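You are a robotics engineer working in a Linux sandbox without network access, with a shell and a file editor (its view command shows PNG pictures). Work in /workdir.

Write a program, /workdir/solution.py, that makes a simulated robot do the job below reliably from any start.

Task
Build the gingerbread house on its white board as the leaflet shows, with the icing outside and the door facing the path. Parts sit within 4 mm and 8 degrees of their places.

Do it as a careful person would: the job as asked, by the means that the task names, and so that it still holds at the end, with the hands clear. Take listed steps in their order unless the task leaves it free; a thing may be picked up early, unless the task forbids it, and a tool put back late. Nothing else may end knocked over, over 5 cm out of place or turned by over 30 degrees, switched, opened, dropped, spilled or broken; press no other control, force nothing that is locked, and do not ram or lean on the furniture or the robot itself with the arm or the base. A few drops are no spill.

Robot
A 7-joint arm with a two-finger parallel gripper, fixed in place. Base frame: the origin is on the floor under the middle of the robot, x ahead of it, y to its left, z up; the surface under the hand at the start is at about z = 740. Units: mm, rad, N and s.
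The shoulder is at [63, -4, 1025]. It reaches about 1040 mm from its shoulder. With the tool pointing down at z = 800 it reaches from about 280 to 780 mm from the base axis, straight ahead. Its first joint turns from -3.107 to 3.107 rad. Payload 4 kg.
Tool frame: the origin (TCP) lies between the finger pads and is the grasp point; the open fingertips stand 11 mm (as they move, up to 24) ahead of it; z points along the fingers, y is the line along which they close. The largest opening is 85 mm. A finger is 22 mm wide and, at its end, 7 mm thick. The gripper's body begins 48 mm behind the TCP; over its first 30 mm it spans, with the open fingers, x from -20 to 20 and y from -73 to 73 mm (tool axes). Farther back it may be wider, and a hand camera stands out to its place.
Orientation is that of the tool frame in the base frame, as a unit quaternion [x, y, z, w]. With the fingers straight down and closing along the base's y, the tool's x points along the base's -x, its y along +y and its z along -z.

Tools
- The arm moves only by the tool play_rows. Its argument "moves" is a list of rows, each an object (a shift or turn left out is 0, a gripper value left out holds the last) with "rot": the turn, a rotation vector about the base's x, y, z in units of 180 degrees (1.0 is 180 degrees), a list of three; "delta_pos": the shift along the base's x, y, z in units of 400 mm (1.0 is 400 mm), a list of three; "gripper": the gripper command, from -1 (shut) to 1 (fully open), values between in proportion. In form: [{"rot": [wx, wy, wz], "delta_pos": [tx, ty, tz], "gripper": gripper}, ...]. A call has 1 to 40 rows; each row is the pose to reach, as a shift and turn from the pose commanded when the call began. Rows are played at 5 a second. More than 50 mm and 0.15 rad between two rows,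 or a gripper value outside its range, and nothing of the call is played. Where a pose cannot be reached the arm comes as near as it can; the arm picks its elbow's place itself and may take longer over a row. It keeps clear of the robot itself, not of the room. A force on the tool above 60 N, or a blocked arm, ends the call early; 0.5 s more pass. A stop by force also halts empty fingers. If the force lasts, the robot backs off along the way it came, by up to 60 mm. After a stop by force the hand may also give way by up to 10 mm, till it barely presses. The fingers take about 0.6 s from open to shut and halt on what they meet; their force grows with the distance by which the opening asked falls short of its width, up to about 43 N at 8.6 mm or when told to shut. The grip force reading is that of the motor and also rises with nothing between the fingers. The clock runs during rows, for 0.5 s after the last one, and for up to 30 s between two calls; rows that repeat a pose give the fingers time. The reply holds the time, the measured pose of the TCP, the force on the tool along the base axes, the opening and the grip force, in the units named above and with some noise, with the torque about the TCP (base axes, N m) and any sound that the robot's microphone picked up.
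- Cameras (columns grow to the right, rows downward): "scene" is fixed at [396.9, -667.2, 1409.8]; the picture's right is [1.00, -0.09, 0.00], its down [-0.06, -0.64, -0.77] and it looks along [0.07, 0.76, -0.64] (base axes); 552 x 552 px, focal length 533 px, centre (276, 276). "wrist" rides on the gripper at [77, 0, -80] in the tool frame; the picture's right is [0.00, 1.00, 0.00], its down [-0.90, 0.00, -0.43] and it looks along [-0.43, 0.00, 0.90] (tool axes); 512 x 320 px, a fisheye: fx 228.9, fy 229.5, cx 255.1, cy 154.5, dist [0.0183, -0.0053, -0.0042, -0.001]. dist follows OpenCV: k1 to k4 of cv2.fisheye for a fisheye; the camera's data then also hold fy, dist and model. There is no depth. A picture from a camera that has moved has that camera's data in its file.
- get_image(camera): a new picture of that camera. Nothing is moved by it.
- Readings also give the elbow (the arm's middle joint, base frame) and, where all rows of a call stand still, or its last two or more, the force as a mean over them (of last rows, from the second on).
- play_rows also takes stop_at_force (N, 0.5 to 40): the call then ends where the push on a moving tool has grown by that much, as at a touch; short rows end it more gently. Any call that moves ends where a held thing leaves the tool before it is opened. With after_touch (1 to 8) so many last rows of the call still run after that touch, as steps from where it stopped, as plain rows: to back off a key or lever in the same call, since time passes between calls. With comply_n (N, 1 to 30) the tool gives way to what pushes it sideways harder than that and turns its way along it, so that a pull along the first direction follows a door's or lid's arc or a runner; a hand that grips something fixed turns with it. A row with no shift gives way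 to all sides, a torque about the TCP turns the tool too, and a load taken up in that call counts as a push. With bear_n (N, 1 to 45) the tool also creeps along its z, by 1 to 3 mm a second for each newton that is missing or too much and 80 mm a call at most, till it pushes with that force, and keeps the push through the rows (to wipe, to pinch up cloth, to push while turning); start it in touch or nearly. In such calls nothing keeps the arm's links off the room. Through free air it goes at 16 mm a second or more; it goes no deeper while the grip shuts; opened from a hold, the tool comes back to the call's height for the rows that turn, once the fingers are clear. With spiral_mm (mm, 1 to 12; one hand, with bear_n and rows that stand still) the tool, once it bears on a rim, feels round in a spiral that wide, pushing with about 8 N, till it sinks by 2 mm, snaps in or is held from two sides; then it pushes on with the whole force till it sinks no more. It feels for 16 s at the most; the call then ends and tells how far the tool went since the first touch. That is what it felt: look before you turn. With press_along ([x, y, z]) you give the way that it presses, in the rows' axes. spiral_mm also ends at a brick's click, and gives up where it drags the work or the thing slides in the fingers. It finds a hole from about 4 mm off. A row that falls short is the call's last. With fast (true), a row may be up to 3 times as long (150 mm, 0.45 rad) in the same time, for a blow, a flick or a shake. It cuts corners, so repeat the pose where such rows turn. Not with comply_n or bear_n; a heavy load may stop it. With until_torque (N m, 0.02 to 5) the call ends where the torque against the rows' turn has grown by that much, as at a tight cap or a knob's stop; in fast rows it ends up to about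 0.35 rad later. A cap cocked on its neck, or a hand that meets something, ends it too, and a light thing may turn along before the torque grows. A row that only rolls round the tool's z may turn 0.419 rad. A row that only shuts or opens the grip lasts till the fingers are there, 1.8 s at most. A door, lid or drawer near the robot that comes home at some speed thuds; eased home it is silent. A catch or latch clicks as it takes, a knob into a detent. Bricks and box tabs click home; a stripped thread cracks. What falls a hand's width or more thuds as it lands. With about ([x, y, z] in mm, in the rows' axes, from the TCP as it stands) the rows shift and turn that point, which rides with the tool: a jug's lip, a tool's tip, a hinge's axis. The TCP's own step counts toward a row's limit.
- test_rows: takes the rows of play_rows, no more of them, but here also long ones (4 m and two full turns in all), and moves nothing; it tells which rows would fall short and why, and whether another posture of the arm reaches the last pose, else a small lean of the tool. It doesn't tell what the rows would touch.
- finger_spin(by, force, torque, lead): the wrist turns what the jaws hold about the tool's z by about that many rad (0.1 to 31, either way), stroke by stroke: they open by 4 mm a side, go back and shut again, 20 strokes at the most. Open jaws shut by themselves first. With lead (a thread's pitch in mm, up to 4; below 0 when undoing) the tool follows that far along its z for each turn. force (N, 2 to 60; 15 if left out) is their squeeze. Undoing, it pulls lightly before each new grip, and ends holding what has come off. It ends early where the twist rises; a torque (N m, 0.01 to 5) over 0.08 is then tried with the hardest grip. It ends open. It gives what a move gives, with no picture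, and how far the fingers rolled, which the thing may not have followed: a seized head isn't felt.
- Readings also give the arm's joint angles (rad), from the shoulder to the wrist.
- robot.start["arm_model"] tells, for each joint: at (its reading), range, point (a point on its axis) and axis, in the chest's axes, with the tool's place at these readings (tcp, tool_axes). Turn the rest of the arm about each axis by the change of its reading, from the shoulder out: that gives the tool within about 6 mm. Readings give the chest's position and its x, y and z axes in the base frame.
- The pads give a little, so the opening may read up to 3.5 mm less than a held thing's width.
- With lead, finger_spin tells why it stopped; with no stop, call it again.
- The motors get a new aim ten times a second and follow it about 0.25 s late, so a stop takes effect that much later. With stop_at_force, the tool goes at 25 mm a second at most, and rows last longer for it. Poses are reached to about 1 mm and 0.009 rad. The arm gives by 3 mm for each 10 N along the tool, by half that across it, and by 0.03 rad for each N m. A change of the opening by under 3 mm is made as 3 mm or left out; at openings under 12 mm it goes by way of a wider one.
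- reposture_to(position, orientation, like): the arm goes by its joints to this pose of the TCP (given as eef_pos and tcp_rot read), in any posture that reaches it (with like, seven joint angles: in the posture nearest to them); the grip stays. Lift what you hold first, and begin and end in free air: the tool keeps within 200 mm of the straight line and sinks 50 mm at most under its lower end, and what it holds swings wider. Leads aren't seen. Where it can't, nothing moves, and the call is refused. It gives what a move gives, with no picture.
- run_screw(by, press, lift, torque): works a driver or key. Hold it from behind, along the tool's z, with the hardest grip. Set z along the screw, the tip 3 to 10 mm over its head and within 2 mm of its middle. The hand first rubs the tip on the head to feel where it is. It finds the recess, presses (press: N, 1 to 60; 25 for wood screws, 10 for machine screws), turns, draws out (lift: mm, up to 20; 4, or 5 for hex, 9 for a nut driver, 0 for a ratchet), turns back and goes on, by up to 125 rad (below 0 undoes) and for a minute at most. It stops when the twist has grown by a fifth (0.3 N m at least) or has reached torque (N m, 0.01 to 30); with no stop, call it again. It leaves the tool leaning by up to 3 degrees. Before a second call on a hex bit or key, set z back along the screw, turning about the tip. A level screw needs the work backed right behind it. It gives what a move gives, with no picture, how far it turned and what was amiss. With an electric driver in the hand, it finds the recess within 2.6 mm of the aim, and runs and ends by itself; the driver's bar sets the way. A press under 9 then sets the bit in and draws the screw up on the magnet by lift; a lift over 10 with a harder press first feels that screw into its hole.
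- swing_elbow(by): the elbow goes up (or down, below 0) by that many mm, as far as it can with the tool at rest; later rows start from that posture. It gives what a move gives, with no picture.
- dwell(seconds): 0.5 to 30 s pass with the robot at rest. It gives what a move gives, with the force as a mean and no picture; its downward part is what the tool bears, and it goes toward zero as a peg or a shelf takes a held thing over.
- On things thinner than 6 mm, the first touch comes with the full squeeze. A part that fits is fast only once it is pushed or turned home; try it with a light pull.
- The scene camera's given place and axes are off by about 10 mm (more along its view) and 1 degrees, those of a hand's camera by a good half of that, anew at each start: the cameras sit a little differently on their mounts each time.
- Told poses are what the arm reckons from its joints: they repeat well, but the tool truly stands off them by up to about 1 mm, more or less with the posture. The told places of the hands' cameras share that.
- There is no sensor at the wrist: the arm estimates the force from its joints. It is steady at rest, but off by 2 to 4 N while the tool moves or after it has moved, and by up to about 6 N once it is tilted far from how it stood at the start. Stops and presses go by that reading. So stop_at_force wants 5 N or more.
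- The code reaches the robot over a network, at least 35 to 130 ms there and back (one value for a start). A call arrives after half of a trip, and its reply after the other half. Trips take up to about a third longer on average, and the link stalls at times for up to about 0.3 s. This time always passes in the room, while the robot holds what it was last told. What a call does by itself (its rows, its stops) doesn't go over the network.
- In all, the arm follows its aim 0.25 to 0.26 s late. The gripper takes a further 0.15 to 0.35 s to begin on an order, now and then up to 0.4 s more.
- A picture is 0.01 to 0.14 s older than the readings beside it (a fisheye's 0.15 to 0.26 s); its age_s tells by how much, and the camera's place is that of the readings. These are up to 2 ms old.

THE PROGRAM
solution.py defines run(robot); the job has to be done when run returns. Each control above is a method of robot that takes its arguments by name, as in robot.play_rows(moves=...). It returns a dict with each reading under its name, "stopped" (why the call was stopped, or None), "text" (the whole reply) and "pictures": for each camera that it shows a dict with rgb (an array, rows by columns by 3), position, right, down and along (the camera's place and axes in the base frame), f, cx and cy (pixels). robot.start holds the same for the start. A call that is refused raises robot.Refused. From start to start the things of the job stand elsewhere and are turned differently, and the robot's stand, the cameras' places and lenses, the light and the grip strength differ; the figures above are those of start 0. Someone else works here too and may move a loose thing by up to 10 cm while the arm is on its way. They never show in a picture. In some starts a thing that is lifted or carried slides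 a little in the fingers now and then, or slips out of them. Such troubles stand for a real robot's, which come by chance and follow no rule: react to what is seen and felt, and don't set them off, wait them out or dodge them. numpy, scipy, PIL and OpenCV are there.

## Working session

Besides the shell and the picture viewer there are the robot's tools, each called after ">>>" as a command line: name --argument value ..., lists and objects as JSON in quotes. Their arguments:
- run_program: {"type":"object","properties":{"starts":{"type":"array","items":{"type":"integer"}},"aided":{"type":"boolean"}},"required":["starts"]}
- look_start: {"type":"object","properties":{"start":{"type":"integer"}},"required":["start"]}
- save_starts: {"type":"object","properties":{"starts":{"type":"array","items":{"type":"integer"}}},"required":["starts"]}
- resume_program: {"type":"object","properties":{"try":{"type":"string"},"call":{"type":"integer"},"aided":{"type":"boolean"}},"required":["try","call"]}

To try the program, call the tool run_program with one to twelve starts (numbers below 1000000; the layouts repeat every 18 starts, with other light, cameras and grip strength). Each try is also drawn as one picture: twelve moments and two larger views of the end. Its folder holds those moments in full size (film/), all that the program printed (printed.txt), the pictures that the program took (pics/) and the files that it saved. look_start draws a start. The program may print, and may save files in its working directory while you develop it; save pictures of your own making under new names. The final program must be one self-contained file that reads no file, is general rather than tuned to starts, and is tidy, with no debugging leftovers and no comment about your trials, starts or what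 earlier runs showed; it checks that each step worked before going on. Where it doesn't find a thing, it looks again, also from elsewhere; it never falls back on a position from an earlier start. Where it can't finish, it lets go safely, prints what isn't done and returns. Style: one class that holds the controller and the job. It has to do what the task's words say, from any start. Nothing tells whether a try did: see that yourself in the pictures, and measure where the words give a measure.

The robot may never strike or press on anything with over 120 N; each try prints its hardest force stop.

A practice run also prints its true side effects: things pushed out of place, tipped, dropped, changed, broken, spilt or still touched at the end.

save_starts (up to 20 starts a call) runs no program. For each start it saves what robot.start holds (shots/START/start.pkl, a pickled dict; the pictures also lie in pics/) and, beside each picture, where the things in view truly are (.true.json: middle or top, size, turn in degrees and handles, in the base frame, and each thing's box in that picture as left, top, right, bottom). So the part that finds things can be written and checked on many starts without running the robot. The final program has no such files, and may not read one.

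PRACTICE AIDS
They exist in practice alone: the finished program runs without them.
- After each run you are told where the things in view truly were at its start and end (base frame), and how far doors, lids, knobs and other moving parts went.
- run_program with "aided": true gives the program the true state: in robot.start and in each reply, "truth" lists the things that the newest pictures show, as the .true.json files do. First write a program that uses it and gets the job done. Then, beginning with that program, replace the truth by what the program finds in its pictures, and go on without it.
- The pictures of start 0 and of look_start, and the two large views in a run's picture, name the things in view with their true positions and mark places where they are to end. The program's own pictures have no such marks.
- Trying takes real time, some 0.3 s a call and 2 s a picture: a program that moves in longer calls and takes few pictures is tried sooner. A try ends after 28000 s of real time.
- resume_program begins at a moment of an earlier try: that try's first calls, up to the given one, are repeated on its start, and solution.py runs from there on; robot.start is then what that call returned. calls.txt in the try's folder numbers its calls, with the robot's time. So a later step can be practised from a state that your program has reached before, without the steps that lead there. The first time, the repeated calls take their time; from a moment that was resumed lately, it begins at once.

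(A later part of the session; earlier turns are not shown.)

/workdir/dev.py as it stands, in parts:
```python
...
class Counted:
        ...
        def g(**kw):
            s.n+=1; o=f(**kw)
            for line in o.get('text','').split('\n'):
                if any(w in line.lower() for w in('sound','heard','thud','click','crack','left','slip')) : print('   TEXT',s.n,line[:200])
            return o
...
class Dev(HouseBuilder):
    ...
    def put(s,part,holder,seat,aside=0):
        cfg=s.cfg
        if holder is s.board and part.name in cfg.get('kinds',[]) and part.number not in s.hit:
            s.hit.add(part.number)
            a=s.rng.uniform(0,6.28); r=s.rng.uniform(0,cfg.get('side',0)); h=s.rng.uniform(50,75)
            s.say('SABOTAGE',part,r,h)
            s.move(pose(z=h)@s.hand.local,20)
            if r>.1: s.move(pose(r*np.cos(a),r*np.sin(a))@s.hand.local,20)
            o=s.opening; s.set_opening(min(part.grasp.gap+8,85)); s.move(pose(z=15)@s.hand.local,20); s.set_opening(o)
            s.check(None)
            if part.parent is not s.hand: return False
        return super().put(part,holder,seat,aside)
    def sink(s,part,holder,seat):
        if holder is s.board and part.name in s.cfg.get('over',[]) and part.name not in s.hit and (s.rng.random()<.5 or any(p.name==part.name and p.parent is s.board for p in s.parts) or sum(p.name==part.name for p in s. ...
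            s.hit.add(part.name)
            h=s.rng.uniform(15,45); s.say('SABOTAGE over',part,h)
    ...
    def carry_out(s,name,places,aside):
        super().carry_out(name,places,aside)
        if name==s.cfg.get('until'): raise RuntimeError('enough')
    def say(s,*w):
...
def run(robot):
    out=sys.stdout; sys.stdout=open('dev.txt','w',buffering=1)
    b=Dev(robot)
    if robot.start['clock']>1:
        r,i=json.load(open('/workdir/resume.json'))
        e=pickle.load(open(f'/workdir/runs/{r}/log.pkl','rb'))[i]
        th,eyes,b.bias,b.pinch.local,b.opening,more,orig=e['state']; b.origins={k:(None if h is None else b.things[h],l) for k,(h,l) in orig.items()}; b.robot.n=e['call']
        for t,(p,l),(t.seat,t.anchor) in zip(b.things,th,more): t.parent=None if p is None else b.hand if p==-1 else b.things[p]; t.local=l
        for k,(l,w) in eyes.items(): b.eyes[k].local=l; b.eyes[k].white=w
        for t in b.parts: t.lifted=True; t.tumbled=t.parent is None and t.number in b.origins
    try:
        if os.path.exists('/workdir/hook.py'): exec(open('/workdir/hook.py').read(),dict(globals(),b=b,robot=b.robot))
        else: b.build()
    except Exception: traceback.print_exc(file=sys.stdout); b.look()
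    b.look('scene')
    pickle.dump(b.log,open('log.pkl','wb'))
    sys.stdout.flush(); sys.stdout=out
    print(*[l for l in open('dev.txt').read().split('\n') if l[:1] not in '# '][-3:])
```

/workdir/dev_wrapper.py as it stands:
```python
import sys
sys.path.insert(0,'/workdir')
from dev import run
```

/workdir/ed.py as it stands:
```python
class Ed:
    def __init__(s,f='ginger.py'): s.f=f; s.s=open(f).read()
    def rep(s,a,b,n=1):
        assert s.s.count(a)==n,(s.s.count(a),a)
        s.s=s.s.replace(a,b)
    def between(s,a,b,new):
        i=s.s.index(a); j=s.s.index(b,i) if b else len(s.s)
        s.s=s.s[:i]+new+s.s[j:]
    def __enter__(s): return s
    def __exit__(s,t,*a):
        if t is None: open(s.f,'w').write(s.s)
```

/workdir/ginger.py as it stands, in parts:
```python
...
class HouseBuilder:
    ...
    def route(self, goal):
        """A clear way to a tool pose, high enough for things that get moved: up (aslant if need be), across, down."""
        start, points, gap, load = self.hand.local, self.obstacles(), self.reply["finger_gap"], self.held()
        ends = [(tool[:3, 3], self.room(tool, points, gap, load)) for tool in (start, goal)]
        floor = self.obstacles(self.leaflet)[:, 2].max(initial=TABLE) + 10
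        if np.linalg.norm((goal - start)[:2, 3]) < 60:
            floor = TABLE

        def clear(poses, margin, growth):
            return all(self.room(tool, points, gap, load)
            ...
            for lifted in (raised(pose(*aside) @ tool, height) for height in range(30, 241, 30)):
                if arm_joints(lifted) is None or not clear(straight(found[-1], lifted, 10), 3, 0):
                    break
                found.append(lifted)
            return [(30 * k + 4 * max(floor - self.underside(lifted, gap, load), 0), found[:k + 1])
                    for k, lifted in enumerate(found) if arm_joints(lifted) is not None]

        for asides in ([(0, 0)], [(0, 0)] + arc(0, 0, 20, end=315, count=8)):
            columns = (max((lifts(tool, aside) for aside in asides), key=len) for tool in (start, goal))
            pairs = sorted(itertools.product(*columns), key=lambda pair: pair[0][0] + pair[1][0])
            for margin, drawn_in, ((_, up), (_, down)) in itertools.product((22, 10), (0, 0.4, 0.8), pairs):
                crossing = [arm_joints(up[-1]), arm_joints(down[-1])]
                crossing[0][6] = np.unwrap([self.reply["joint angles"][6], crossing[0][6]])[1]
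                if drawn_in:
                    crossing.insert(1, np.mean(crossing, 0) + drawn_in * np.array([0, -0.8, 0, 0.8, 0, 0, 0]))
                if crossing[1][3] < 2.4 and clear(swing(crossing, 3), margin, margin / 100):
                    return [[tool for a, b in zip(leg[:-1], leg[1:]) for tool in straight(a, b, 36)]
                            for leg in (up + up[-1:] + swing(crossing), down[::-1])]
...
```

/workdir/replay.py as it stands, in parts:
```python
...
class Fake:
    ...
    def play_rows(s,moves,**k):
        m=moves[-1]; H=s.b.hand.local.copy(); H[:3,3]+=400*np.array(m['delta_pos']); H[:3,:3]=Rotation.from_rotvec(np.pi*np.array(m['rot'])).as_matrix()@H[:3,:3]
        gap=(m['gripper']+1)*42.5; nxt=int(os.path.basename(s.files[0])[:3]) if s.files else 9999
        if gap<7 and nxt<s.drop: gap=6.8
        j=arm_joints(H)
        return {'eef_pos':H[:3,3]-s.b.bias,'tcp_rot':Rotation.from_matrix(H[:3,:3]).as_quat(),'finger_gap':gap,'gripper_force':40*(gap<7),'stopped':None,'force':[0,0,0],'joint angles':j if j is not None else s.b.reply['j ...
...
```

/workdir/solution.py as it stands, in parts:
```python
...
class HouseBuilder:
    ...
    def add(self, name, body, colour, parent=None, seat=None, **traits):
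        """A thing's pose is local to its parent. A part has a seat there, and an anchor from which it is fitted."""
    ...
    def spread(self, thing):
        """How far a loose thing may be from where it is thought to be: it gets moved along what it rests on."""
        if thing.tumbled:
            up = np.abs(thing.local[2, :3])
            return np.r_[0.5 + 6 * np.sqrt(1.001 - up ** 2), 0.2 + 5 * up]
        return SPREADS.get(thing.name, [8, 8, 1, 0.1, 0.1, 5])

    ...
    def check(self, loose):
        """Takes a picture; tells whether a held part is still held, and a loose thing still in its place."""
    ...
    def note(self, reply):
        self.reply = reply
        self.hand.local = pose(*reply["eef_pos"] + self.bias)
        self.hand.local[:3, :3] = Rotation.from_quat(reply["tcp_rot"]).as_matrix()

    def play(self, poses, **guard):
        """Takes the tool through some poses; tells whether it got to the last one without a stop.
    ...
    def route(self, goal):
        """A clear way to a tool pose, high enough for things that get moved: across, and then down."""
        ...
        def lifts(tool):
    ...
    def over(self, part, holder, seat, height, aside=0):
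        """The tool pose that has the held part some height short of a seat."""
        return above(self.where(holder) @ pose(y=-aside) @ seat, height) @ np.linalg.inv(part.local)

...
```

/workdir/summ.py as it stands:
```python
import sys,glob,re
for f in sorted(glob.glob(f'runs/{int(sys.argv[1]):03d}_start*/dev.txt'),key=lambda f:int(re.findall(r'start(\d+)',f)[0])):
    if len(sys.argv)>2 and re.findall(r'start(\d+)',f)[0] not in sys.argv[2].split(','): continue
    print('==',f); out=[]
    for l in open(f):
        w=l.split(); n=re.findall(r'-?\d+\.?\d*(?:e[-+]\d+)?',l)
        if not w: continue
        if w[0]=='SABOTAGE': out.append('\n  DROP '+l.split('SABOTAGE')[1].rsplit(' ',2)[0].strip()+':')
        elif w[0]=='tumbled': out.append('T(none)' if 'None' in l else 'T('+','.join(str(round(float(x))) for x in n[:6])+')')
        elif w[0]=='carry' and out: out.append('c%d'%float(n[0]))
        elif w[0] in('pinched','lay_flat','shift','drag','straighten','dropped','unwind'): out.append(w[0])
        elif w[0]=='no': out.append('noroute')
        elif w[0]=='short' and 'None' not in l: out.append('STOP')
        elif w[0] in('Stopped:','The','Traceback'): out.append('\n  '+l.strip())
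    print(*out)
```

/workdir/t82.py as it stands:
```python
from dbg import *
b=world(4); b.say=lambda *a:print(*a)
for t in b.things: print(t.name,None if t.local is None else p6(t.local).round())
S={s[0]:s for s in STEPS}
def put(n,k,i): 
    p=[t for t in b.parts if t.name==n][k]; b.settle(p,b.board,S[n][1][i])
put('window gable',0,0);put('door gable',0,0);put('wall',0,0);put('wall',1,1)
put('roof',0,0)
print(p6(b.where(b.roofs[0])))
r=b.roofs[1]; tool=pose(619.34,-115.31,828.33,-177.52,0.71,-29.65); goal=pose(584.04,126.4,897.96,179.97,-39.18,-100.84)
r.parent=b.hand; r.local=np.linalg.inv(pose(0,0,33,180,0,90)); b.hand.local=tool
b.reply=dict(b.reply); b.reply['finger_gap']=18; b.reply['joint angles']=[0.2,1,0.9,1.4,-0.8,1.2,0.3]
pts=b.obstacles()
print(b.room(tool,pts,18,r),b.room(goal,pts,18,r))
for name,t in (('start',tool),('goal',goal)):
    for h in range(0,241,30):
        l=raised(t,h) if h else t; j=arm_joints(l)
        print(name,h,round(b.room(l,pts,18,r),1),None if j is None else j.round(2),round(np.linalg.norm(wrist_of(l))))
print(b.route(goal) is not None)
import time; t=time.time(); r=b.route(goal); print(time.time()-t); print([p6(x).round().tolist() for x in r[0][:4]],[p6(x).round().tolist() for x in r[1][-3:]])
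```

```bash
cd /workdir && python - <<'EOF'
from ed import Ed
with Ed() as e:
    e.rep('''            columns = (max((lifts(tool, aside) for aside in asides), key=len) for tool in (start, goal))
''','''            columns = (max((lifts(tool, aside) for aside in asides), key=lambda column: len(column[:5]))
                       for tool in (start, goal))
''')
    e.rep('''np.sqrt(1.001 - up ** 2), 0.2 + 5 * up]''','''np.sqrt(1.001 - up ** 2), (0.2 if thing.sided else 2) + 5 * up]''')
    e.rep('''"""A clear way to a tool pose, high enough for things that get moved: up (aslant if need be), across, down."""''',
      '''"""A clear way to a tool pose, high enough for things that get moved: up, across and down, or else None."""''')
with Ed('dev.py') as e:
    e.rep('''            s.hit.add(part.number)
            a=s.rng''','''            s.hit.add(part.number)
        else: return super().put(part,holder,seat,aside)
        if cfg.get('fly'):
            legs=s.route(s.over(part,holder,seat,part.foot+25,aside))
            if legs:
                k=min(int(s.rng.integers(1,cfg['fly'])),len(legs[0])-1); s.say('SABOTAGE',part,k,len(legs[0]))
                here=s.hand.local; way=legs[0][:k+4]; way=way+way[-1:]*2
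                rows=[{"delta_pos":((g[:3,3]-here[:3,3])/400).tolist(),"rot":(Rotation.from_matrix(g[:3,:3]@here[:3,:3].T).as_rotvec()/np.pi).tolist(),"gripper":2*(s.opening if i<k else part.grasp.width+7)/85-1} for i,g in enumerate(way)]
                s.note(s.robot.play_rows(moves=rows)); s.play([s.hand.local]*5); s.check(None)
                if part.parent is not s.hand: return False
        else:
            a=s.rng''')
    e.rep('''        super().carry_out(name,places,aside)
''','''        if name not in s.cfg.get('steps',[name]): return
        super().carry_out(name,places,aside)
''')
    e.rep('''pickle.dump(b.log,open('log.pkl','wb'))''','''pickle.dump(b.log,open('log.pkl','wb'))''')
EOF
python t82.py | tail -1; cp dev_wrapper.py solution.py; echo '{"kinds":["stick"],"fly":9,"steps":["stick"],"until":"stick"}' > sabotage.json; sed -n '/def put/,/def sink/p' dev.py
```

```text
[[612.0, -122.0, 843.0, -178.0, 1.0, -30.0], [605.0, -129.0, 858.0, -178.0, 1.0, -30.0], [605.0, -129.0, 888.0, -178.0, 1.0, -30.0], [605.0, -129.0, 918.0, -178.0, 1.0, -30.0]] [[584.0, 126.0, 928.0, 180.0, -39.0, -101.0], [584.0, 126.0, 898.0, 180.0, -39.0, -101.0]]
    def put(s,part,holder,seat,aside=0):
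        cfg=s.cfg
        if holder is s.board and part.name in cfg.get('kinds',[]) and part.number not in s.hit:
            s.hit.add(part.number)
        else: return super().put(part,holder,seat,aside)
        if cfg.get('fly'):
            legs=s.route(s.over(part,holder,seat,part.foot+25,aside))
            if legs:
                k=min(int(s.rng.integers(1,cfg['fly'])),len(legs[0])-1); s.say('SABOTAGE',part,k,len(legs[0]))
                here=s.hand.local; way=legs[0][:k+4]; way=way+way[-1:]*2
                rows=[{"delta_pos":((g[:3,3]-here[:3,3])/400).tolist(),"rot":(Rotation.from_matrix(g[:3,:3]@here[:3,:3].T).as_rotvec()/np.pi).tolist(),"gripper":2*(s.opening if i<k else part.grasp.width+7)/85-1} for i,g in enumerate(way)]
                s.note(s.robot.play_rows(moves=rows)); s.play([s.hand.local]*5); s.check(None)
                if part.parent is not s.hand: return False
        else:
            a=s.rng.uniform(0,6.28); r=s.rng.uniform(0,cfg.get('side',0)); h=s.rng.uniform(50,75)
            s.say('SABOTAGE',part,r,h)
            s.move(pose(z=h)@s.hand.local,20)
            if r>.1: s.move(pose(r*np.cos(a),r*np.sin(a))@s.hand.local,20)
            o=s.opening; s.set_opening(min(part.grasp.gap+8,85)); s.move(pose(z=15)@s.hand.local,20); s.set_opening(o)
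            s.check(None)
            if part.parent is not s.hand: return False
        return super().put(part,holder,seat,aside)
    def sink(s,part,holder,seat):
```

>>> run_program --starts '[0,4,6,15]' --aided true

```text
start 0: the program ran to its end; ended at 435 s after 186 calls; force stops 0; side effects: none; picture: runs/061_start0/film.png
truly, at the start (base frame, mm): slotted house board middle [532.0, 155.0, 750.0], turned 55.0 degrees; gingerbread window gable middle [602.0, 445.0, 807.0], turned -86.0 degrees; gingerbread door gable middle [542.0, 442.0, 807.0], turned -86.0 degrees; gingerbread wall middle [482.0, 438.0, 783.0], turned -86.0 degrees; gingerbread roof middle [564.0, -139.0, 768.0], turned -77.0 degrees; gingerbread fir tree middle [360.0, 472.0, 784.0], turned -86.0 degrees; peppermint stick middle [634.0, -62.0, 781.0], turned -77.0 degrees; gingerbread wall middle [422.0, 434.0, 783.0], turned -86.0 degrees; gingerbread roof middle [426.0, -261.0, 768.0], turned -138.0 degrees; gingerbread fir tree middle [365.0, 388.0, 784.0], turned -86.0 degrees; peppermint stick middle [661.0, -179.0, 781.0], turned -77.0 degrees; gingerbread chimney middle [749.0, -99.0, 767.0], turned -90.0 degrees; wall rack middle [482.0, 438.0, 748.0], turned -86.0 degrees
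truly, at the end (base frame, mm): slotted house board middle [532.0, 155.0, 750.0], turned 55.0 degrees; gingerbread window gable middle [602.0, 445.0, 807.0], turned -86.0 degrees; gingerbread door gable middle [542.0, 442.0, 807.0], turned -86.0 degrees; gingerbread wall middle [482.0, 438.0, 783.0], turned -86.0 degrees; gingerbread roof middle [572.0, -141.0, 768.0], turned -78.0 degrees; gingerbread fir tree middle [360.0, 472.0, 784.0], turned -86.0 degrees; peppermint stick middle [619.0, 138.0, 785.0], turned -54.0 degrees; gingerbread wall middle [422.0, 434.0, 783.0], turned -86.0 degrees; gingerbread roof middle [431.0, -259.0, 768.0], turned -139.0 degrees; gingerbread fir tree middle [365.0, 388.0, 784.0], turned -86.0 degrees; peppermint stick middle [578.0, 80.0, 785.0], turned -47.0 degrees; gingerbread chimney middle [749.0, -99.0, 767.0], turned -90.0 degrees; roof rack middle [533.0, -149.0, 748.0], turned -78.0 degrees; leaflet middle [843.0, 197.0, 873.0], turned -80.0 degrees
Stopped: enough. Not done: window gable, door gable, wall, wall, tree, tree, roof, roof, chimney.

start 4: the program ran to its end; ended at 389 s after 165 calls; force stops 0; side effects: none; picture: runs/061_start4/film.png
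truly, at the start (base frame, mm): slotted house board middle [548.0, 51.0, 750.0], turned -100.0 degrees; gingerbread window gable middle [689.0, 382.0, 807.0], turned -82.0 degrees; gingerbread door gable middle [629.0, 373.0, 807.0], turned -82.0 degrees; gingerbread wall middle [570.0, 365.0, 783.0], turned -82.0 degrees; gingerbread roof middle [598.0, -236.0, 768.0], turned -91.0 degrees; gingerbread fir tree middle [445.0, 390.0, 784.0], turned -82.0 degrees; peppermint stick middle [684.0, -177.0, 781.0], turned -91.0 degrees; gingerbread wall middle [511.0, 356.0, 783.0], turned -82.0 degrees; gingerbread roof middle [441.0, -321.0, 768.0], turned -1.0 degrees; gingerbread fir tree middle [457.0, 306.0, 784.0], turned -82.0 degrees; peppermint stick middle [682.0, -297.0, 781.0], turned -91.0 degrees; gingerbread chimney middle [766.0, -111.0, 767.0], turned -83.0 degrees; wall rack middle [570.0, 365.0, 748.0], turned -82.0 degrees
truly, at the end (base frame, mm): slotted house board middle [548.0, 51.0, 750.0], turned -100.0 degrees; gingerbread window gable middle [689.0, 382.0, 807.0], turned -82.0 degrees; gingerbread door gable middle [629.0, 373.0, 807.0], turned -82.0 degrees; gingerbread wall middle [570.0, 365.0, 783.0], turned -82.0 degrees; gingerbread roof middle [598.0, -236.0, 768.0], turned -91.0 degrees; gingerbread fir tree middle [445.0, 390.0, 784.0], turned -82.0 degrees; peppermint stick middle [463.0, 30.0, 785.0], turned -68.0 degrees; gingerbread wall middle [511.0, 356.0, 783.0], turned -82.0 degrees; gingerbread roof middle [441.0, -321.0, 768.0], turned -1.0 degrees; gingerbread fir tree middle [457.0, 306.0, 784.0], turned -82.0 degrees; peppermint stick middle [477.0, 101.0, 785.0], turned -147.0 degrees; gingerbread chimney middle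 [766.0, -111.0, 767.0], turned -83.0 degrees; wall rack middle [570.0, 365.0, 748.0], turned -82.0 degrees; roof rack middle [558.0, -235.0, 748.0], turned -91.0 degrees; leaflet middle [877.0, 154.0, 873.0], turned -95.0 degrees
Stopped: enough. Not done: window gable, door gable, wall, wall, tree, tree, roof, roof, chimney.

start 6: the program ran to its end; ended at 561 s after 270 calls; force stops 0; side effects: none; picture: runs/061_start6/film.png
truly, at the start (base frame, mm): slotted house board middle [508.0, 28.0, 750.0], turned 19.0 degrees; gingerbread window gable middle [639.0, 370.0, 807.0], turned -79.0 degrees; gingerbread door gable middle [580.0, 358.0, 807.0], turned -79.0 degrees; gingerbread wall middle [521.0, 346.0, 783.0], turned -79.0 degrees; gingerbread roof middle [573.0, -258.0, 768.0], turned -87.0 degrees; gingerbread fir tree middle [395.0, 364.0, 784.0], turned -79.0 degrees; peppermint stick middle [655.0, -193.0, 781.0], turned -87.0 degrees; gingerbread wall middle [462.0, 335.0, 783.0], turned -79.0 degrees; gingerbread roof middle [427.0, -283.0, 768.0], turned -27.0 degrees; gingerbread fir tree middle [412.0, 282.0, 784.0], turned -79.0 degrees; peppermint stick middle [662.0, -313.0, 781.0], turned -87.0 degrees; gingerbread chimney middle [781.0, -188.0, 767.0], turned -11.0 degrees; roof rack middle [533.0, -260.0, 748.0], turned -87.0 degrees
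truly, at the end (base frame, mm): slotted house board middle [508.0, 28.0, 750.0], turned 19.0 degrees; gingerbread window gable middle [639.0, 370.0, 807.0], turned -79.0 degrees; gingerbread door gable middle [580.0, 358.0, 807.0], turned -79.0 degrees; gingerbread wall middle [521.0, 346.0, 783.0], turned -79.0 degrees; gingerbread roof middle [573.0, -258.0, 768.0], turned -87.0 degrees; gingerbread fir tree middle [395.0, 364.0, 784.0], turned -79.0 degrees; peppermint stick middle [568.0, -36.0, 785.0], turned -63.0 degrees; gingerbread wall middle [462.0, 335.0, 783.0], turned -79.0 degrees; gingerbread roof middle [427.0, -283.0, 768.0], turned -27.0 degrees; gingerbread fir tree middle [412.0, 282.0, 784.0], turned -79.0 degrees; peppermint stick middle [501.0, -60.0, 785.0], turned 65.0 degrees; gingerbread chimney middle [781.0, -188.0, 767.0], turned -11.0 degrees; roof rack middle [533.0, -260.0, 748.0], turned -87.0 degrees
Stopped: enough. Not done: window gable, door gable, wall, wall, tree, tree, roof, roof, chimney.

start 15: the program ran to its end; ended at 1198 s after 342 calls; force stops 0; side effects: none; picture: runs/061_start15/film.png
truly, at the start (base frame, mm): slotted house board middle [654.0, -10.0, 750.0], turned -3.0 degrees; gingerbread window gable middle [714.0, 239.0, 807.0], turned -117.0 degrees; gingerbread door gable middle [661.0, 266.0, 807.0], turned -117.0 degrees; gingerbread wall middle [607.0, 292.0, 783.0], turned -117.0 degrees; gingerbread roof middle [655.0, -230.0, 768.0], turned -91.0 degrees; gingerbread fir tree middle [519.0, 384.0, 784.0], turned -117.0 degrees; peppermint stick middle [741.0, -172.0, 781.0], turned -91.0 degrees; gingerbread wall middle [553.0, 319.0, 783.0], turned -117.0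 degrees; gingerbread roof middle [498.0, -293.0, 768.0], turned 55.0 degrees; gingerbread fir tree middle [481.0, 309.0, 784.0], turned -117.0 degrees; peppermint stick middle [738.0, -292.0, 781.0], turned -91.0 degrees; gingerbread chimney middle [833.0, -188.0, 767.0], turned 59.0 degrees; wall rack middle [607.0, 292.0, 748.0], turned -117.0 degrees
truly, at the end (base frame, mm): slotted house board middle [654.0, -10.0, 750.0], turned -3.0 degrees; gingerbread window gable middle [714.0, 239.0, 807.0], turned -117.0 degrees; gingerbread door gable middle [661.0, 266.0, 807.0], turned -117.0 degrees; gingerbread wall middle [607.0, 292.0, 783.0], turned -117.0 degrees; gingerbread roof middle [655.0, -230.0, 768.0], turned -91.0 degrees; gingerbread fir tree middle [519.0, 384.0, 784.0], turned -117.0 degrees; peppermint stick middle [685.0, -91.0, 785.0], turned -20.0 degrees; gingerbread wall middle [553.0, 319.0, 783.0], turned -117.0 degrees; gingerbread roof middle [498.0, -293.0, 768.0], turned 55.0 degrees; gingerbread fir tree middle [481.0, 309.0, 784.0], turned -117.0 degrees; peppermint stick middle [742.0, -293.0, 781.0], turned -99.0 degrees; gingerbread chimney middle [833.0, -188.0, 767.0], turned 59.0 degrees; roof rack middle [615.0, -229.0, 748.0], turned -91.0 degrees; leaflet middle [950.0, 70.0, 873.0], turned -90.0 degrees
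Stopped: the stick doesn't get to its place. Not done: window gable, door gable, wall, wall, tree, tree, roof, roof, chimney, stick.
```

```bash
cd /workdir && python summ.py 61; cat > sl.sh <<'EOF'
#!/bin/bash
# sl.sh RUN_start from-pattern
awk "/$2/{f=1} f" runs/$1/dev.txt | grep -v "  side\|iced\|TEXT" | sed 's/ real=.*//; s/stopped in row \([0-9]*\): the force.*tool got/F\1/; s/  */ /g' | cut -c1-${3:-140}
EOF
chmod +x sl.sh; ./sl.sh 061_start15 "SABOTAGE stick" | grep -v "track \(board\|tray\|rack\)\|TRUTH \(roof\|wall\|tree\|chim\)" | head -120
```

```text
== runs/061_start0/dev.txt

  DROP stick: dropped T(588,69,762,-2,2,40) c0 c0 
  DROP stick: dropped T(664,-111,766,-105,6,-23) c70 c80 
  Stopped: enough.
== runs/061_start4/dev.txt

  DROP stick: dropped c0 c5 
  DROP stick: dropped T(727,-238,748,-91,0,-28) c82 c83 
  Stopped: enough.
== runs/061_start6/dev.txt

  DROP stick: dropped c0 c1 
  DROP stick: dropped T(698,-357,754,-96,1,130) c83 STOP STOP STOP STOP STOP T(504,-89,764,87,0,167) c78 c84 STOP STOP STOP STOP 
  Stopped: enough.
== runs/061_start15/dev.txt

  DROP stick: dropped T(744,-174,760,80,2,-85) c81 T(743,-174,760,-79,6,97) c86 T(743,-174,761,-80,6,97) c86 T(744,-174,760,-80,6,97) c86 T(744,-175,760,-80,6,97) c86 T(743,-175,760,80,2,-85) c81 T(744,-175,760,79,-6,-83) c86 T(743,-174,760,-80,6,97) c86 T(744,-174,760,80,-6,-84) c86 T(743,-174,760,-79,6,97) c86 T(744,-174,760,80,-6,-83) c86 T(743,-174,760,-79,6,97) c86 T(743,-174,760,-79,6,97) c86 c9 
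  DROP stick: dropped 
  Stopped: the stick doesn't get to its place.
 SABOTAGE stick 2 13
#12 c30 t=83 put wrist
 TRUTH stick [710.0, -175.0, 766.0] -87.0 78 mine-true [ 28.6 -117.3 15.2]
 dropped stick
#13 c33 t=88 shown wrist
 TRUTH stick [710.0, -175.0, 766.0] -87.0 78 mine-true [31.6 2.7 15.1]
 choose stick [0.18 0.2 0.2 0.18 0.22 0.19 0.21 0.23 0.22 0.09 0.2 0.18 0.18 0.16] False [-2.82 -0.65 -2.9 -9.21 9.85 -0.41]
 choose stick [0.11 0.15 0.14 0.12 0.14 0.14 0.16 0.16 0.14 0.09 0.11 0.13 0.12 0.15] False [-2.49 -0.16 0.59 -2.33 10.09 -0.16]
 choose stick [0.71] False [ 0.14 -0.03 0.15 -0.02 -0.18 -0. ]
 present stick 0.62 0.57 [ 0.02 -0.15 -0.04 2.06 1.4 0.01]
#15 c36 t=96 shown wrist
 TRUTH stick [710.0, -175.0, 766.0] -87.0 78 mine-true [ 28.5 -118.7 14.7]
 choose stick [0.33 0.35 0.4 0.17 0.38 0.28 0.15 0.08 0.09 0.24 0.32 0.14 0.28 0.3 ] False [-0.39 -0.01 0.23 5.7 -0.42 -0.02]
 choose stick [0.23 0.24 0.23 0.14 0.22 0.07 0.12 0.22 0.12 0.15 0.17 0.09 0.26 0.19] False [ 1.54 0.17 -2.95 2.7 -0.31 0.12]
 present stick 0.47 0.62 [ 0.05 -0.22 -0.06 3.12 1.27 0.02]
#17 c40 t=108 rummage wrist
 TRUTH stick [710.0, -175.0, 766.0] -87.0 78 mine-true [ 28.5 -118.7 14.7]
#18 c43 t=125 rummage wrist
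 TRUTH stick [710.0, -175.0, 766.0] -87.0 78 mine-true [ 28.5 -118.7 14.7]
 tumbled stick [ 743.81 -174.5 760.12 79.87 2.3 -85.23] 2.24 0.93 [ 743.81 -174.5 760.12 79.87 2.3 -85.23]
 carry stick 81.84 [ 0. 20.52 42.18 180. 49.87 90. ] [686.28 -93. 750.01 -0.1 -0.06 -3.51]
#20 c47 t=164 approach wrist
 track stick 0.93 0.90 [-1.29 -1.58 -0.69 -0.08 0.53 0.45]
#22 c50 t=167 approach wrist
 track stick 0.91 0.89 [-0.17 0.5 0.26 0.05 0.27 -0.48]
#24 c54 t=172 reach wrist
 track stick 0.83 0.77 [-0.13 2.05 0.24 -1.52 -0.19 0.18]
#26 c59 t=185 rummage wrist
 TRUTH stick [710.0, -175.0, 766.0] -87.0 78 mine-true [ 29. -118.1 13.4]
#27 c62 t=201 rummage wrist
 TRUTH stick [710.0, -175.0, 766.0] -87.0 78 mine-true [ 29. -118.1 13.4]
 tumbled stick [ 743.41 -174.25 759.65 -79.44 6.01 96.9 ] 2.25 0.97 [ 743.41 -174.25 759.65 -79.44 6.01 96.9 ]
 carry stick 86.51 [ 0. -20.47 42.33 -180. -49.44 90. ] [685.74 -95.22 749.5 0.11 0.03 -3.31]
#29 c66 t=238 approach wrist
 track stick 0.88 0.92 [ 1.4 1.19 -2.56 -1.15 0.2 -1.54]
#31 c69 t=241 approach wrist
 track stick 0.87 0.91 [ 0.32 0.57 -1.11 1.47 -0.21 -2.56]
#33 c73 t=246 reach wrist
 track stick 0.81 0.85 [-0. -1.14 4.34 1.21 0.1 -0.04]
#35 c78 t=255 rummage wrist
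 TRUTH stick [710.0, -175.0, 766.0] -87.0 78 mine-true [ 27.9 -118.6 15.2]
#36 c81 t=272 rummage wrist
 TRUTH stick [710.0, -175.0, 766.0] -87.0 78 mine-true [ 27.9 -118.6 15.2]
 tumbled stick [ 743.43 -174.47 760.59 -79.61 6.05 96.87] 2.25 0.94 [ 743.43 -174.47 760.59 -79.61 6.05 96.87]
 carry stick 86.49 [ -0. -20.49 42.27 -180. -49.61 90. ] [686.25 -93.28 750.46 -0.06 -0.09 -3.52]
#38 c87 t=323 approach wrist
 track stick 0.91 0.92 [ 2.19 2.31 -2.41 -1.2 0.18 -1.71]
#40 c90 t=326 approach wrist
 track stick 0.81 0.92 [-0.32 -1. -0.62 1.2 -0.3 -2.12]
#42 c94 t=332 reach wrist
 track stick 0.70 0.83 [-0.07 -0.51 3.26 1.42 0.2 -0.06]
#44 c99 t=341 rummage wrist
 TRUTH stick [710.0, -175.0, 766.0] -87.0 78 mine-true [ 29.1 -118. 14.3]
#45 c102 t=358 rummage wrist
 TRUTH stick [710.0, -175.0, 766.0] -87.0 78 mine-true [ 29.1 -118. 14.3]
 tumbled stick [ 743.67 -174.5 760.28 -79.68 6.05 96.71] 2.26 0.95 [ 743.67 -174.5 760.28 -79.68 6.05 96.71]
 carry stick 86.54 [ 0. -20.5 42.24 180. -49.68 90. ] [686.1 -93.4 750.34 -0.07 -0.08 -3.49]
#47 c108 t=409 approach wrist
 track stick 0.92 0.92 [ 1.58 1.46 -2.23 -0.82 0.22 -1.69]
#49 c111 t=412 approach wrist
 track stick 0.82 0.92 [ 0.39 -0.19 -0.61 1.13 -0.65 -2.18]
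#51 c115 t=417 reach wrist
 track stick 0.74 0.82 [ 0.23 -0.3 4.4 1.68 -0.23 0.3 ]
#53 c120 t=426 rummage wrist
 TRUTH stick [710.0, -175.0, 766.0] -87.0 78 mine-true [ 28.9 -118. 14. ]
#54 c123 t=443 rummage wrist
 TRUTH stick [710.0, -175.0, 766.0] -87.0 78 mine-true [ 28.9 -118. 14. ]
 tumbled stick [ 743.61 -174.53 760.31 -79.93 5.91 96.65] 2.24 0.94 [ 743.61 -174.53 760.31 -79.93 5.91 96.65]
 carry stick 86.48 [ -0. -20.52 42.15 180. -49.93 90. ] [686.12 -93.4 750.21 -0.07 -0.06 -3.53]
#56 c129 t=494 approach wrist
 track stick 0.91 0.92 [ 1.77 1.76 -2.54 -0.58 0.12 -1.42]
#58 c132 t=497 approach wrist
 track stick 0.86 0.92 [ 0.41 0.3 -1.31 1.04 -0.48 -2.7 ]
#60 c136 t=502 reach wrist
 track stick 0.77 0.85 [-0.14 -0.75 5.11 1.85 0.12 -0.15]
#62 c141 t=512 rummage wrist
 TRUTH stick [710.0, -175.0, 766.0] -87.0 78 mine-true [ 29. -118. 13.7]
#63 c144 t=528 rummage wrist
 TRUTH stick [710.0, -175.0, 766.0] -87.0 78 mine-true [ 29. -118. 13.7]
 tumbled stick [ 743.47 -174.69 760.34 79.66 2.41 -84.92] 2.23 0.92 [ 743.47 -174.69 760.34 79.66 2.41 -84.92]
 carry stick 81.63 [ 0. 20.49 42.25 180. 49.66 90. ] [686.4 -93.24 750.29 -0.07 -0.06 -3.52]
#65 c148 t=568 approach wrist
 track stick 0.95 0.90 [-1.45 -1.79 -1.13 0.07 0.27 0.39]
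#67 c151 t=570 approach wrist
 track stick 0.90 0.90 [ 0.07 0.22 -0.16 0.23 0.07 0.03]
#69 c155 t=576 reach wrist
 track stick 0.78 0.76 [-0.41 1.93 0.85 -2.06 0.04 -0.02]
#71 c160 t=588 rummage wrist
 TRUTH stick [710.0, -175.0, 766.0] -87.0 78 mine-true [ 29.3 -118.5 13.3]
#72 c163 t=605 rummage wrist
 TRUTH stick [710.0, -175.0, 766.0] -87.0 78 mine-true [ 29.3 -118.5 13.3]
 tumbled stick [ 743.58 -174.67 759.94 78.99 -5.59 -82.69] 2.17 0.90 [ 743.58 -174.67 759.94 78.99 -5.59 -82.69]
 carry stick 86.06 [ 0. 20.42 42.49 180. 48.99 90. ] [685.41 -95.57 749.51 0.12 0.04 -3.31]
#74 c168 t=649 approach wrist
 track stick 0.94 0.90 [-1.44 -1.63 -1.27 0.78 -0.71 -0.84]
#76 c171 t=652 approach wrist
 track stick 0.90 0.91 [-0.21 -0.31 -0.22 -0.05 0.2 -0.76]
#78 c175 t=658 reach wrist
 track stick 0.78 0.78 [-0.94 2.41 0.91 -2.04 0.41 0.05]
#80 c180 t=670 rummage wrist
 TRUTH stick [710.0, -175.0, 766.0] -87.0 78 mine-true [ 29.5 -118. 13.2]
#81 c183 t=687 rummage wrist
 TRUTH stick [710.0, -175.0, 766.0] -87.0 78 mine-true [ 29.5 -118. 13.2]
 tumbled stick [ 743.02 -174.16 760.45 -79.74 5.83 96.62] 2.25 0.97 [ 743.02 -174.16 760.45 -79.74 5.83 96.62]
 carry stick 86.47 [ 0. -20.5 42.22 -180. -49.74 90. ] [685.26 -94.02 749.68 0.02 0.02 -3.51]
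#83 c187 t=723 approach wrist
 track stick 0.91 0.92 [ 1.57 1.7 -2.81 -0.61 -0.17 -1.43]
#85 c190 t=726 approach wrist
 track stick 0.86 0.91 [ 0.04 0.1 -0.88 0.82 -0.12 -2.38]
#87 c194 t=732 reach wrist
 track stick 0.77 0.84 [ 0.9 -0.91 3.36 1.58 -0.29 -0.09]
#89 c199 t=741 rummage wrist
 TRUTH stick [710.0, -175.0, 766.0] -87.0 78 mine-true [ 29. -117.7 14.1]
#90 c202 t=758 rummage wrist
 TRUTH stick [710.0, -175.0, 766.0] -87.0 78 mine-true [ 29. -117.7 14.1]
 tumbled stick [ 743.61 -174.17 760.28 79.75 -6.15 -83.57] 2.25 0.95 [ 743.61 -174.17 760.28 79.75 -6.15 -83.57]
 carry stick 86.70 [ 0. 20.5 42.22 180. 49.75 90. ] [686.23 -93. 750.17 -0.06 -0.06 -3.5 ]
#92 c206 t=797 approach wrist
 track stick 0.95 0.90 [-1.04 -0.82 -0.68 0.2 0.32 -0.77]
#94 c209 t=800 approach wrist
```

```bash
cd /workdir && ./sl.sh 061_start6 "tumbled stick .* 698" | grep -v "track \(tray\|rack\)\|TRUTH \(roof\|wall\|tree\|chim\|door\|window\)" | sed 's/choose stick \[\([0-9.na]*\).*\] \(False\|True\).*/ch \1 \2/; s/TRUTH stick/T/' | tr '\n' ' ' | sed 's/#/\n#/g' | head -70
```

```text
(no output)
```

```bash
cd /workdir && ./sl.sh 061_start6 "carry stick 83" | grep -v "track \(tray\|rack\)\|TRUTH \(roof\|wall\|tree\|chim\|door\|window\)" | sed 's/choose stick \[\([0-9.na]*\).*\] \(False\|True\).*/ch \1 \2/; s/TRUTH stick/T/; s/track board \([0-9.]*\).*/B\1/' | tr '\n' ' ' | sed 's/#/\n#/g; s/ wrist//g' | head -60
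```

```text
 carry stick 83.43 [ -0. -20.64 42.95 180. 51.34 -90. ] [500.21 -59.46 749.13 0. 0. 19.34] 
#46 c99 t=251 approach  track stick 0.89 0.94 [-1.24 0.14 0.04 0.62 1.53 0.07] 
#48 c102 t=254 approach  track stick 0.91 0.94 [ 0.23 0.05 0.17 0.14 -0.19 -0.01] 
#50 c106 t=260 reach  track stick 0.80 0.79 [ 0.01 0.57 0.5 -1.31 -0.34 -0.04]  gripped stick 9.30 15.30 [ 1.2 0.12 -0.04 -0.09 -1.49 0.37] 
#52 c109 t=263 grip  T [672.0, -381.0, 747.0] -54.0 87 mine-true [-1.1 0.7 1.9] 
#53 c111 t=265 take  T [672.0, -380.0, 775.0] -54.0 87 mine-true [-1.5 -0.4 1.6]  ch 0.6 False 
#55 c114 t=274 approach  T [500.0, -62.0, 908.0] -42.0 10 mine-true [0.4 1.8 1.1]  B0.92  ch 0.67 False 
#57 c117 t=278 approach  T [500.0, -60.0, 819.0] -43.0 11 mine-true [-0.2 1.2 1.6]  B0.72  ch 0.42 False 
#59 c121 t=284 put  T [499.0, -58.0, 800.0] -42.0 11 mine-true [0. 1. 0.8]  B0.79  ch 0.62 False  entry stick [-0.04 -0.12 15.08 0.25 -1.57 -0.16]  short F6 [0.2 1.5 1.1] [ 8.18 -0.98 6.8 0.06 0.24 -0.39] 
#61 c125 t=288 sink  T [499.0, -58.0, 795.0] -42.0 11 mine-true [1. 1. 0.7]  B0.84  ch 0.72 False  sunk stick [-0.91 0.61 9.53 0.37 0.49 0.17] [0.2 1.5 1.1]  relax [1.1 2. 7.9] [ 2.9 -0.44 2.67 0.49 0.27 -0.02]  short F5 [-0.1 1.5 1.5] [ 7.17 -0.23 6.2 -0.01 -0.01 0.14] 
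#63 c130 t=296 sink  T [499.0, -57.0, 795.0] -42.0 14 mine-true [-0.1 1.3 -0.4]  B0.82  ch 0.72 False  sunk stick [-0.37 -0.02 9.02 0.08 -0.29 0.12] [-0.1 1.5 1.5]  relax [2.3 3.7 9.2] [ 1.64 0.59 2.93 0.48 0.08 -0.07]  short F5 [0. 1.8 1.7] [ 5.31 2.47 6.14 0.51 0.12 -0. ] 
#65 c135 t=305 sink  T [496.0, -55.0, 794.0] -43.0 18 mine-true [ 0.2 1.7 -1.2]  B0.87  ch 0.72 False  sunk stick [ 4.65 -5.8 9.52 0.49 1.27 0.43] [0. 1.8 1.7] 
#67 c139 t=310 approach  T [500.0, -63.0, 820.0] -43.0 18 mine-true [0.3 1.7 0.2]  ch 0.39 False  B0.71  ch 0.5 False 
#69 c143 t=318 put  T [499.0, -60.0, 800.0] -45.0 17 mine-true [1. 1.8 0. ]  B0.79  ch 0.7 False  entry stick [-1.01 0.7 14.69 -0.74 -0.1 -1.23]  short F7 [-1. 1.2 1.5] [ 7.83 -0.62 6.01 0.19 0.38 -0.38] 
#71 c147 t=322 sink  T [499.0, -59.0, 794.0] -43.0 19 mine-true [0.5 1.5 1.2]  B0.78  ch 0.72 False  sunk stick [-1.49 1.48 9.05 -0.05 0.1 0.32] [-1. 1.2 1.5]  relax [0.4 2.2 7.5] [ 1.44 0.06 2.9 0.21 -0. 0.43]  short F5 [-1.3 0.2 0.6] [4.25 0.57 5.74 0.25 0.12 0.67] 
#73 c152 t=331 sink  T [498.0, -55.0, 792.0] -44.0 30 mine-true [0.6 0.9 0.2]  B0.86  ch 0.42 False  sunk stick [ 3.74 -5.87 6.28 0.71 -1.19 0.48] [-1.3 0.2 0.6]  relax [-0.3 4.4 9.6] [ 2.22 0.75 2.41 -0.02 0.64 -0.27] 
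#75 c157 t=340 sink  T [499.0, -61.0, 789.0] -44.0 41 mine-true [ 0.3 0.7 -1.2]  B0.95  ch 0.35 False  sunk stick [ 1.13 0.16 3.16 0.82 0.31 -0.35] [1.5 1.4 2.4] 
#77 c161 t=347 release  T [512.0, -55.0, 767.0] 2.0 86 mine-true [-11.2 -5.3 18.5]  ch 0.09 False  B0.68  ch 0.62 False  ch 0.09 False  present stick 0.20 0.57 [-0.06 0.19 0.19 -3.03 -0.43 -0. ] 
#79 c165 t=360 shown  ch 0.01 False  B0.88  ch 0.73 False  ch 0.04 False  present stick 0.02 0.66 [ 0.03 -0.05 -0. 0.65 0.44 0. ] 
#81 c169 t=371 rummage  T [512.0, -55.0, 767.0] 2.0 86 mine-true [55.7 19.5 17.9] 
#82 c172 t=385 rummage  T [512.0, -55.0, 767.0] 2.0 86 mine-true [55.7 19.5 17.9]  B0.86  tumbled stick [503.99 -88.89 763.88 86.54 -0.01 167.37] 2.10 0.78 [503.99 -88.89 763.88 86.54 -0.01 167.37]  carry stick 78.09 [ 0. 21.39 34.82 0. 63.46 -90. ] [710. -34.94 748.5 90. 0. 180. ] 
#84 c176 t=422 approach  track stick 0.67 0.89 [ 0.44 -0.02 0.83 -0.17 -0.2 -0.02] 
#86 c179 t=425 approach  track stick 0.74 0.90 [ 0.44 -0.48 -0.02 -0.87 -0.02 -0.3 ] 
#88 c183 t=430 reach  track stick 0.78 0.77 [ 0.09 -0.33 0.31 -0.47 -0.05 0.56]  gripped stick 9.30 16.80 [-0.2 -0.51 -0.49 0.43 0.16 -0.67] 
#90 c186 t=433 grip  T [512.0, -55.0, 767.0] 2.0 86 mine-true [-0.4 1.4 -0.9] 
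#91 c188 t=435 take  T [512.0, -55.0, 794.0] 2.0 86 mine-true [-0.9 1.8 0.1]  ch 0.65 False 
#93 c191 t=440 approach  T [710.0, -2.0, 904.0] -4.0 91 mine-true [-0.5 1.4 -0.3]  ch 0.74 False 
#95 c194 t=444 approach  T [711.0, -1.0, 784.0] -4.0 91 mine-true [-1.1 1. -0.7]  ch 0.74 False 
#97 c198 t=448 put  T [710.0, -1.0, 763.0] -3.0 91 mine-true [-0.3 1.4 -0.2]  ch 0.74 False  entry stick [ 0.38 14.25 0.42 -0.08 -0.16 -0.17] 
#99 c202 t=452 sink  T [711.0, -2.0, 748.0] -2.0 90 mine-true [-0.7 1.9 0.2]  ch 0.75 False  sunk stick [-0.21 -0.57 -0.08 -0.33 -0.14 -0.16] [-0.1 1.2 3.2] 
#101 c206 t=458 release  track stick 0.91 0.91 [-0.67 -0.36 -0.52 -0.69 0.52 -0.05]  carry stick 84.32 [ -0. 19.63 45.43 180. 44.31 90. ] [500.11 -58.61 748.67 0.03 -0.08 18.91] 
#103 c210 t=471 approach  track stick 0.99 0.95 [ 0.33 -0.35 -1.14 0.47 -0.49 -0.06] 
#105 c213 t=474 approach  track stick 0.99 0.97 [-0.33 -0.38 0.12 -0.33 0.27 -0.11] 
#107 c217 t=480 reach  track stick 0.84 0.85 [ 0.05 -0.24 0.56 1.27 0.19 0.02]  gripped stick 9.30 18.00 [ 0.83 -0.44 -0.87 -0.11 -1.59 -0.08] 
#109 c220 t=483 grip  T [711.0, -2.0, 747.0] 12.0 87 mine-true [-0.4 1. -0.4] 
#110 c222 t=485 take  T [711.0, -2.0, 775.0] 12.0 87 mine-true [-0.3 1.2 -0.8]  ch 0.63 False 
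#112 c225 t=494 approach  T [500.0, -60.0, 938.0] 64.0 4 mine-true [-0.1 1. 0.3]  B0.95  ch 0.78 False 
#114 c228 t=497 approach  T [501.0, -59.0, 819.0] 64.0 4 mine-true [-1.3 1. 0.5]  ch 0.64 False  B0.77  ch 0.71 False 
#116 c232 t=502 put  T [499.0, -58.0, 798.0] 64.0 4 mine-true [-0.4 2. 0.9]  B0.66  ch 0.73 False  entry stick [-0.12 0.53 14.52 0.06 0.51 0.02]  short F6 [-0.8 2. 1.6] [8.18 1.03 8.32 0.03 0.43 0. ] 
#118 c236 t=506 sink  T [500.0, -57.0, 795.0] 64.0 5 mine-true [-0.4 0.9 0.4]  B0.69  ch 0.71 False  sunk stick [-0.98 -0.24 11.06 -0.02 -0.62 -0.01] [-0.8 2. 1.6]  relax [0.6 1.7 8.1] [ 3.39 0.32 2.87 -0.04 -0.03 -0.06]  short F5 [-1.2 1.9 0.8] [ 8.74 -0.56 7.35 0.04 0.04 -0.09] 
#120 c241 t=515 sink  T [498.0, -57.0, 795.0] 64.0 5 mine-true [ 0.2 2.3 -0. ]  B0.69  ch 0.68 False  sunk stick [ 0.24 -0.32 11.05 -0.09 -0.08 0.31] [-1.2 1.9 0.8]  relax [ 1.6 3.5 10.1] [ 3.12 -0.34 2.21 -0.44 0.17 0.3 ]  short F5 [0.6 2.3 2.1] [ 8.22 -2.41 7.37 -0.13 0.21 -0.01] 
#122 c246 t=523 sink  T [496.0, -56.0, 795.0] 64.0 3 mine-true [ 0.2 1.6 -0.6]  B0.70  ch 0.73 False  sunk stick [ 1.92 -0.25 11.67 -0.05 -0.53 -0.18] [0.6 2.3 2.1] 
#124 c250 t=527 approach  T [497.0, -57.0, 818.0] 64.0 3 mine-true [0.3 1.8 1.3]  ch 0.56 False  B0.77  ch 0.72 False 
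#126 c254 t=533 put  T [499.0, -57.0, 798.0] 64.0 3 mine-true [-0.7 0.7 0.5]  B0.68  ch 0.64 False  entry stick [-0.43 0.08 14.24 0.36 -0.53 -0.24]  short F6 [-1.8 2.4 1.1] [ 9.15 -0.14 7.57 -0.19 0.14 0.1 ] 
#128 c258 t=538 sink  T [498.0, -56.0, 795.0] 64.0 2 mine-true [0. 0.9 0.3]  B0.70  ch 0.8 False  sunk stick [ 0.63 -1.04 10.93 -0.09 0.39 0.08] [-1.8 2.4 1.1]  relax [0.1 2.7 9.7] [ 2.25 1.07 3.81 -0.06 0.14 0.26] 
#130 c263 t=547 sink  T [498.0, -58.0, 785.0] 64.0 3 mine-true [ 0.1 1.1 -0.1]  B0.75  ch 0.77 True  sunk stick [ 0.86 0.24 -0.64 -0.44 1.22 0.26] [2.2 0.1 4.3] 
#132 c267 t=553 release  B0.83  ch 0.81 False  ch 0.68 False  present stick 0.87 0.96 [ 0.07 -0.02 0.07 0.28 0.3 -0. ] Stopped: enough. Not done: window gable, door gable, wall, wall, tree, tree, roof, roof, chimney. 
#134 c270 t=561 run scene 
```

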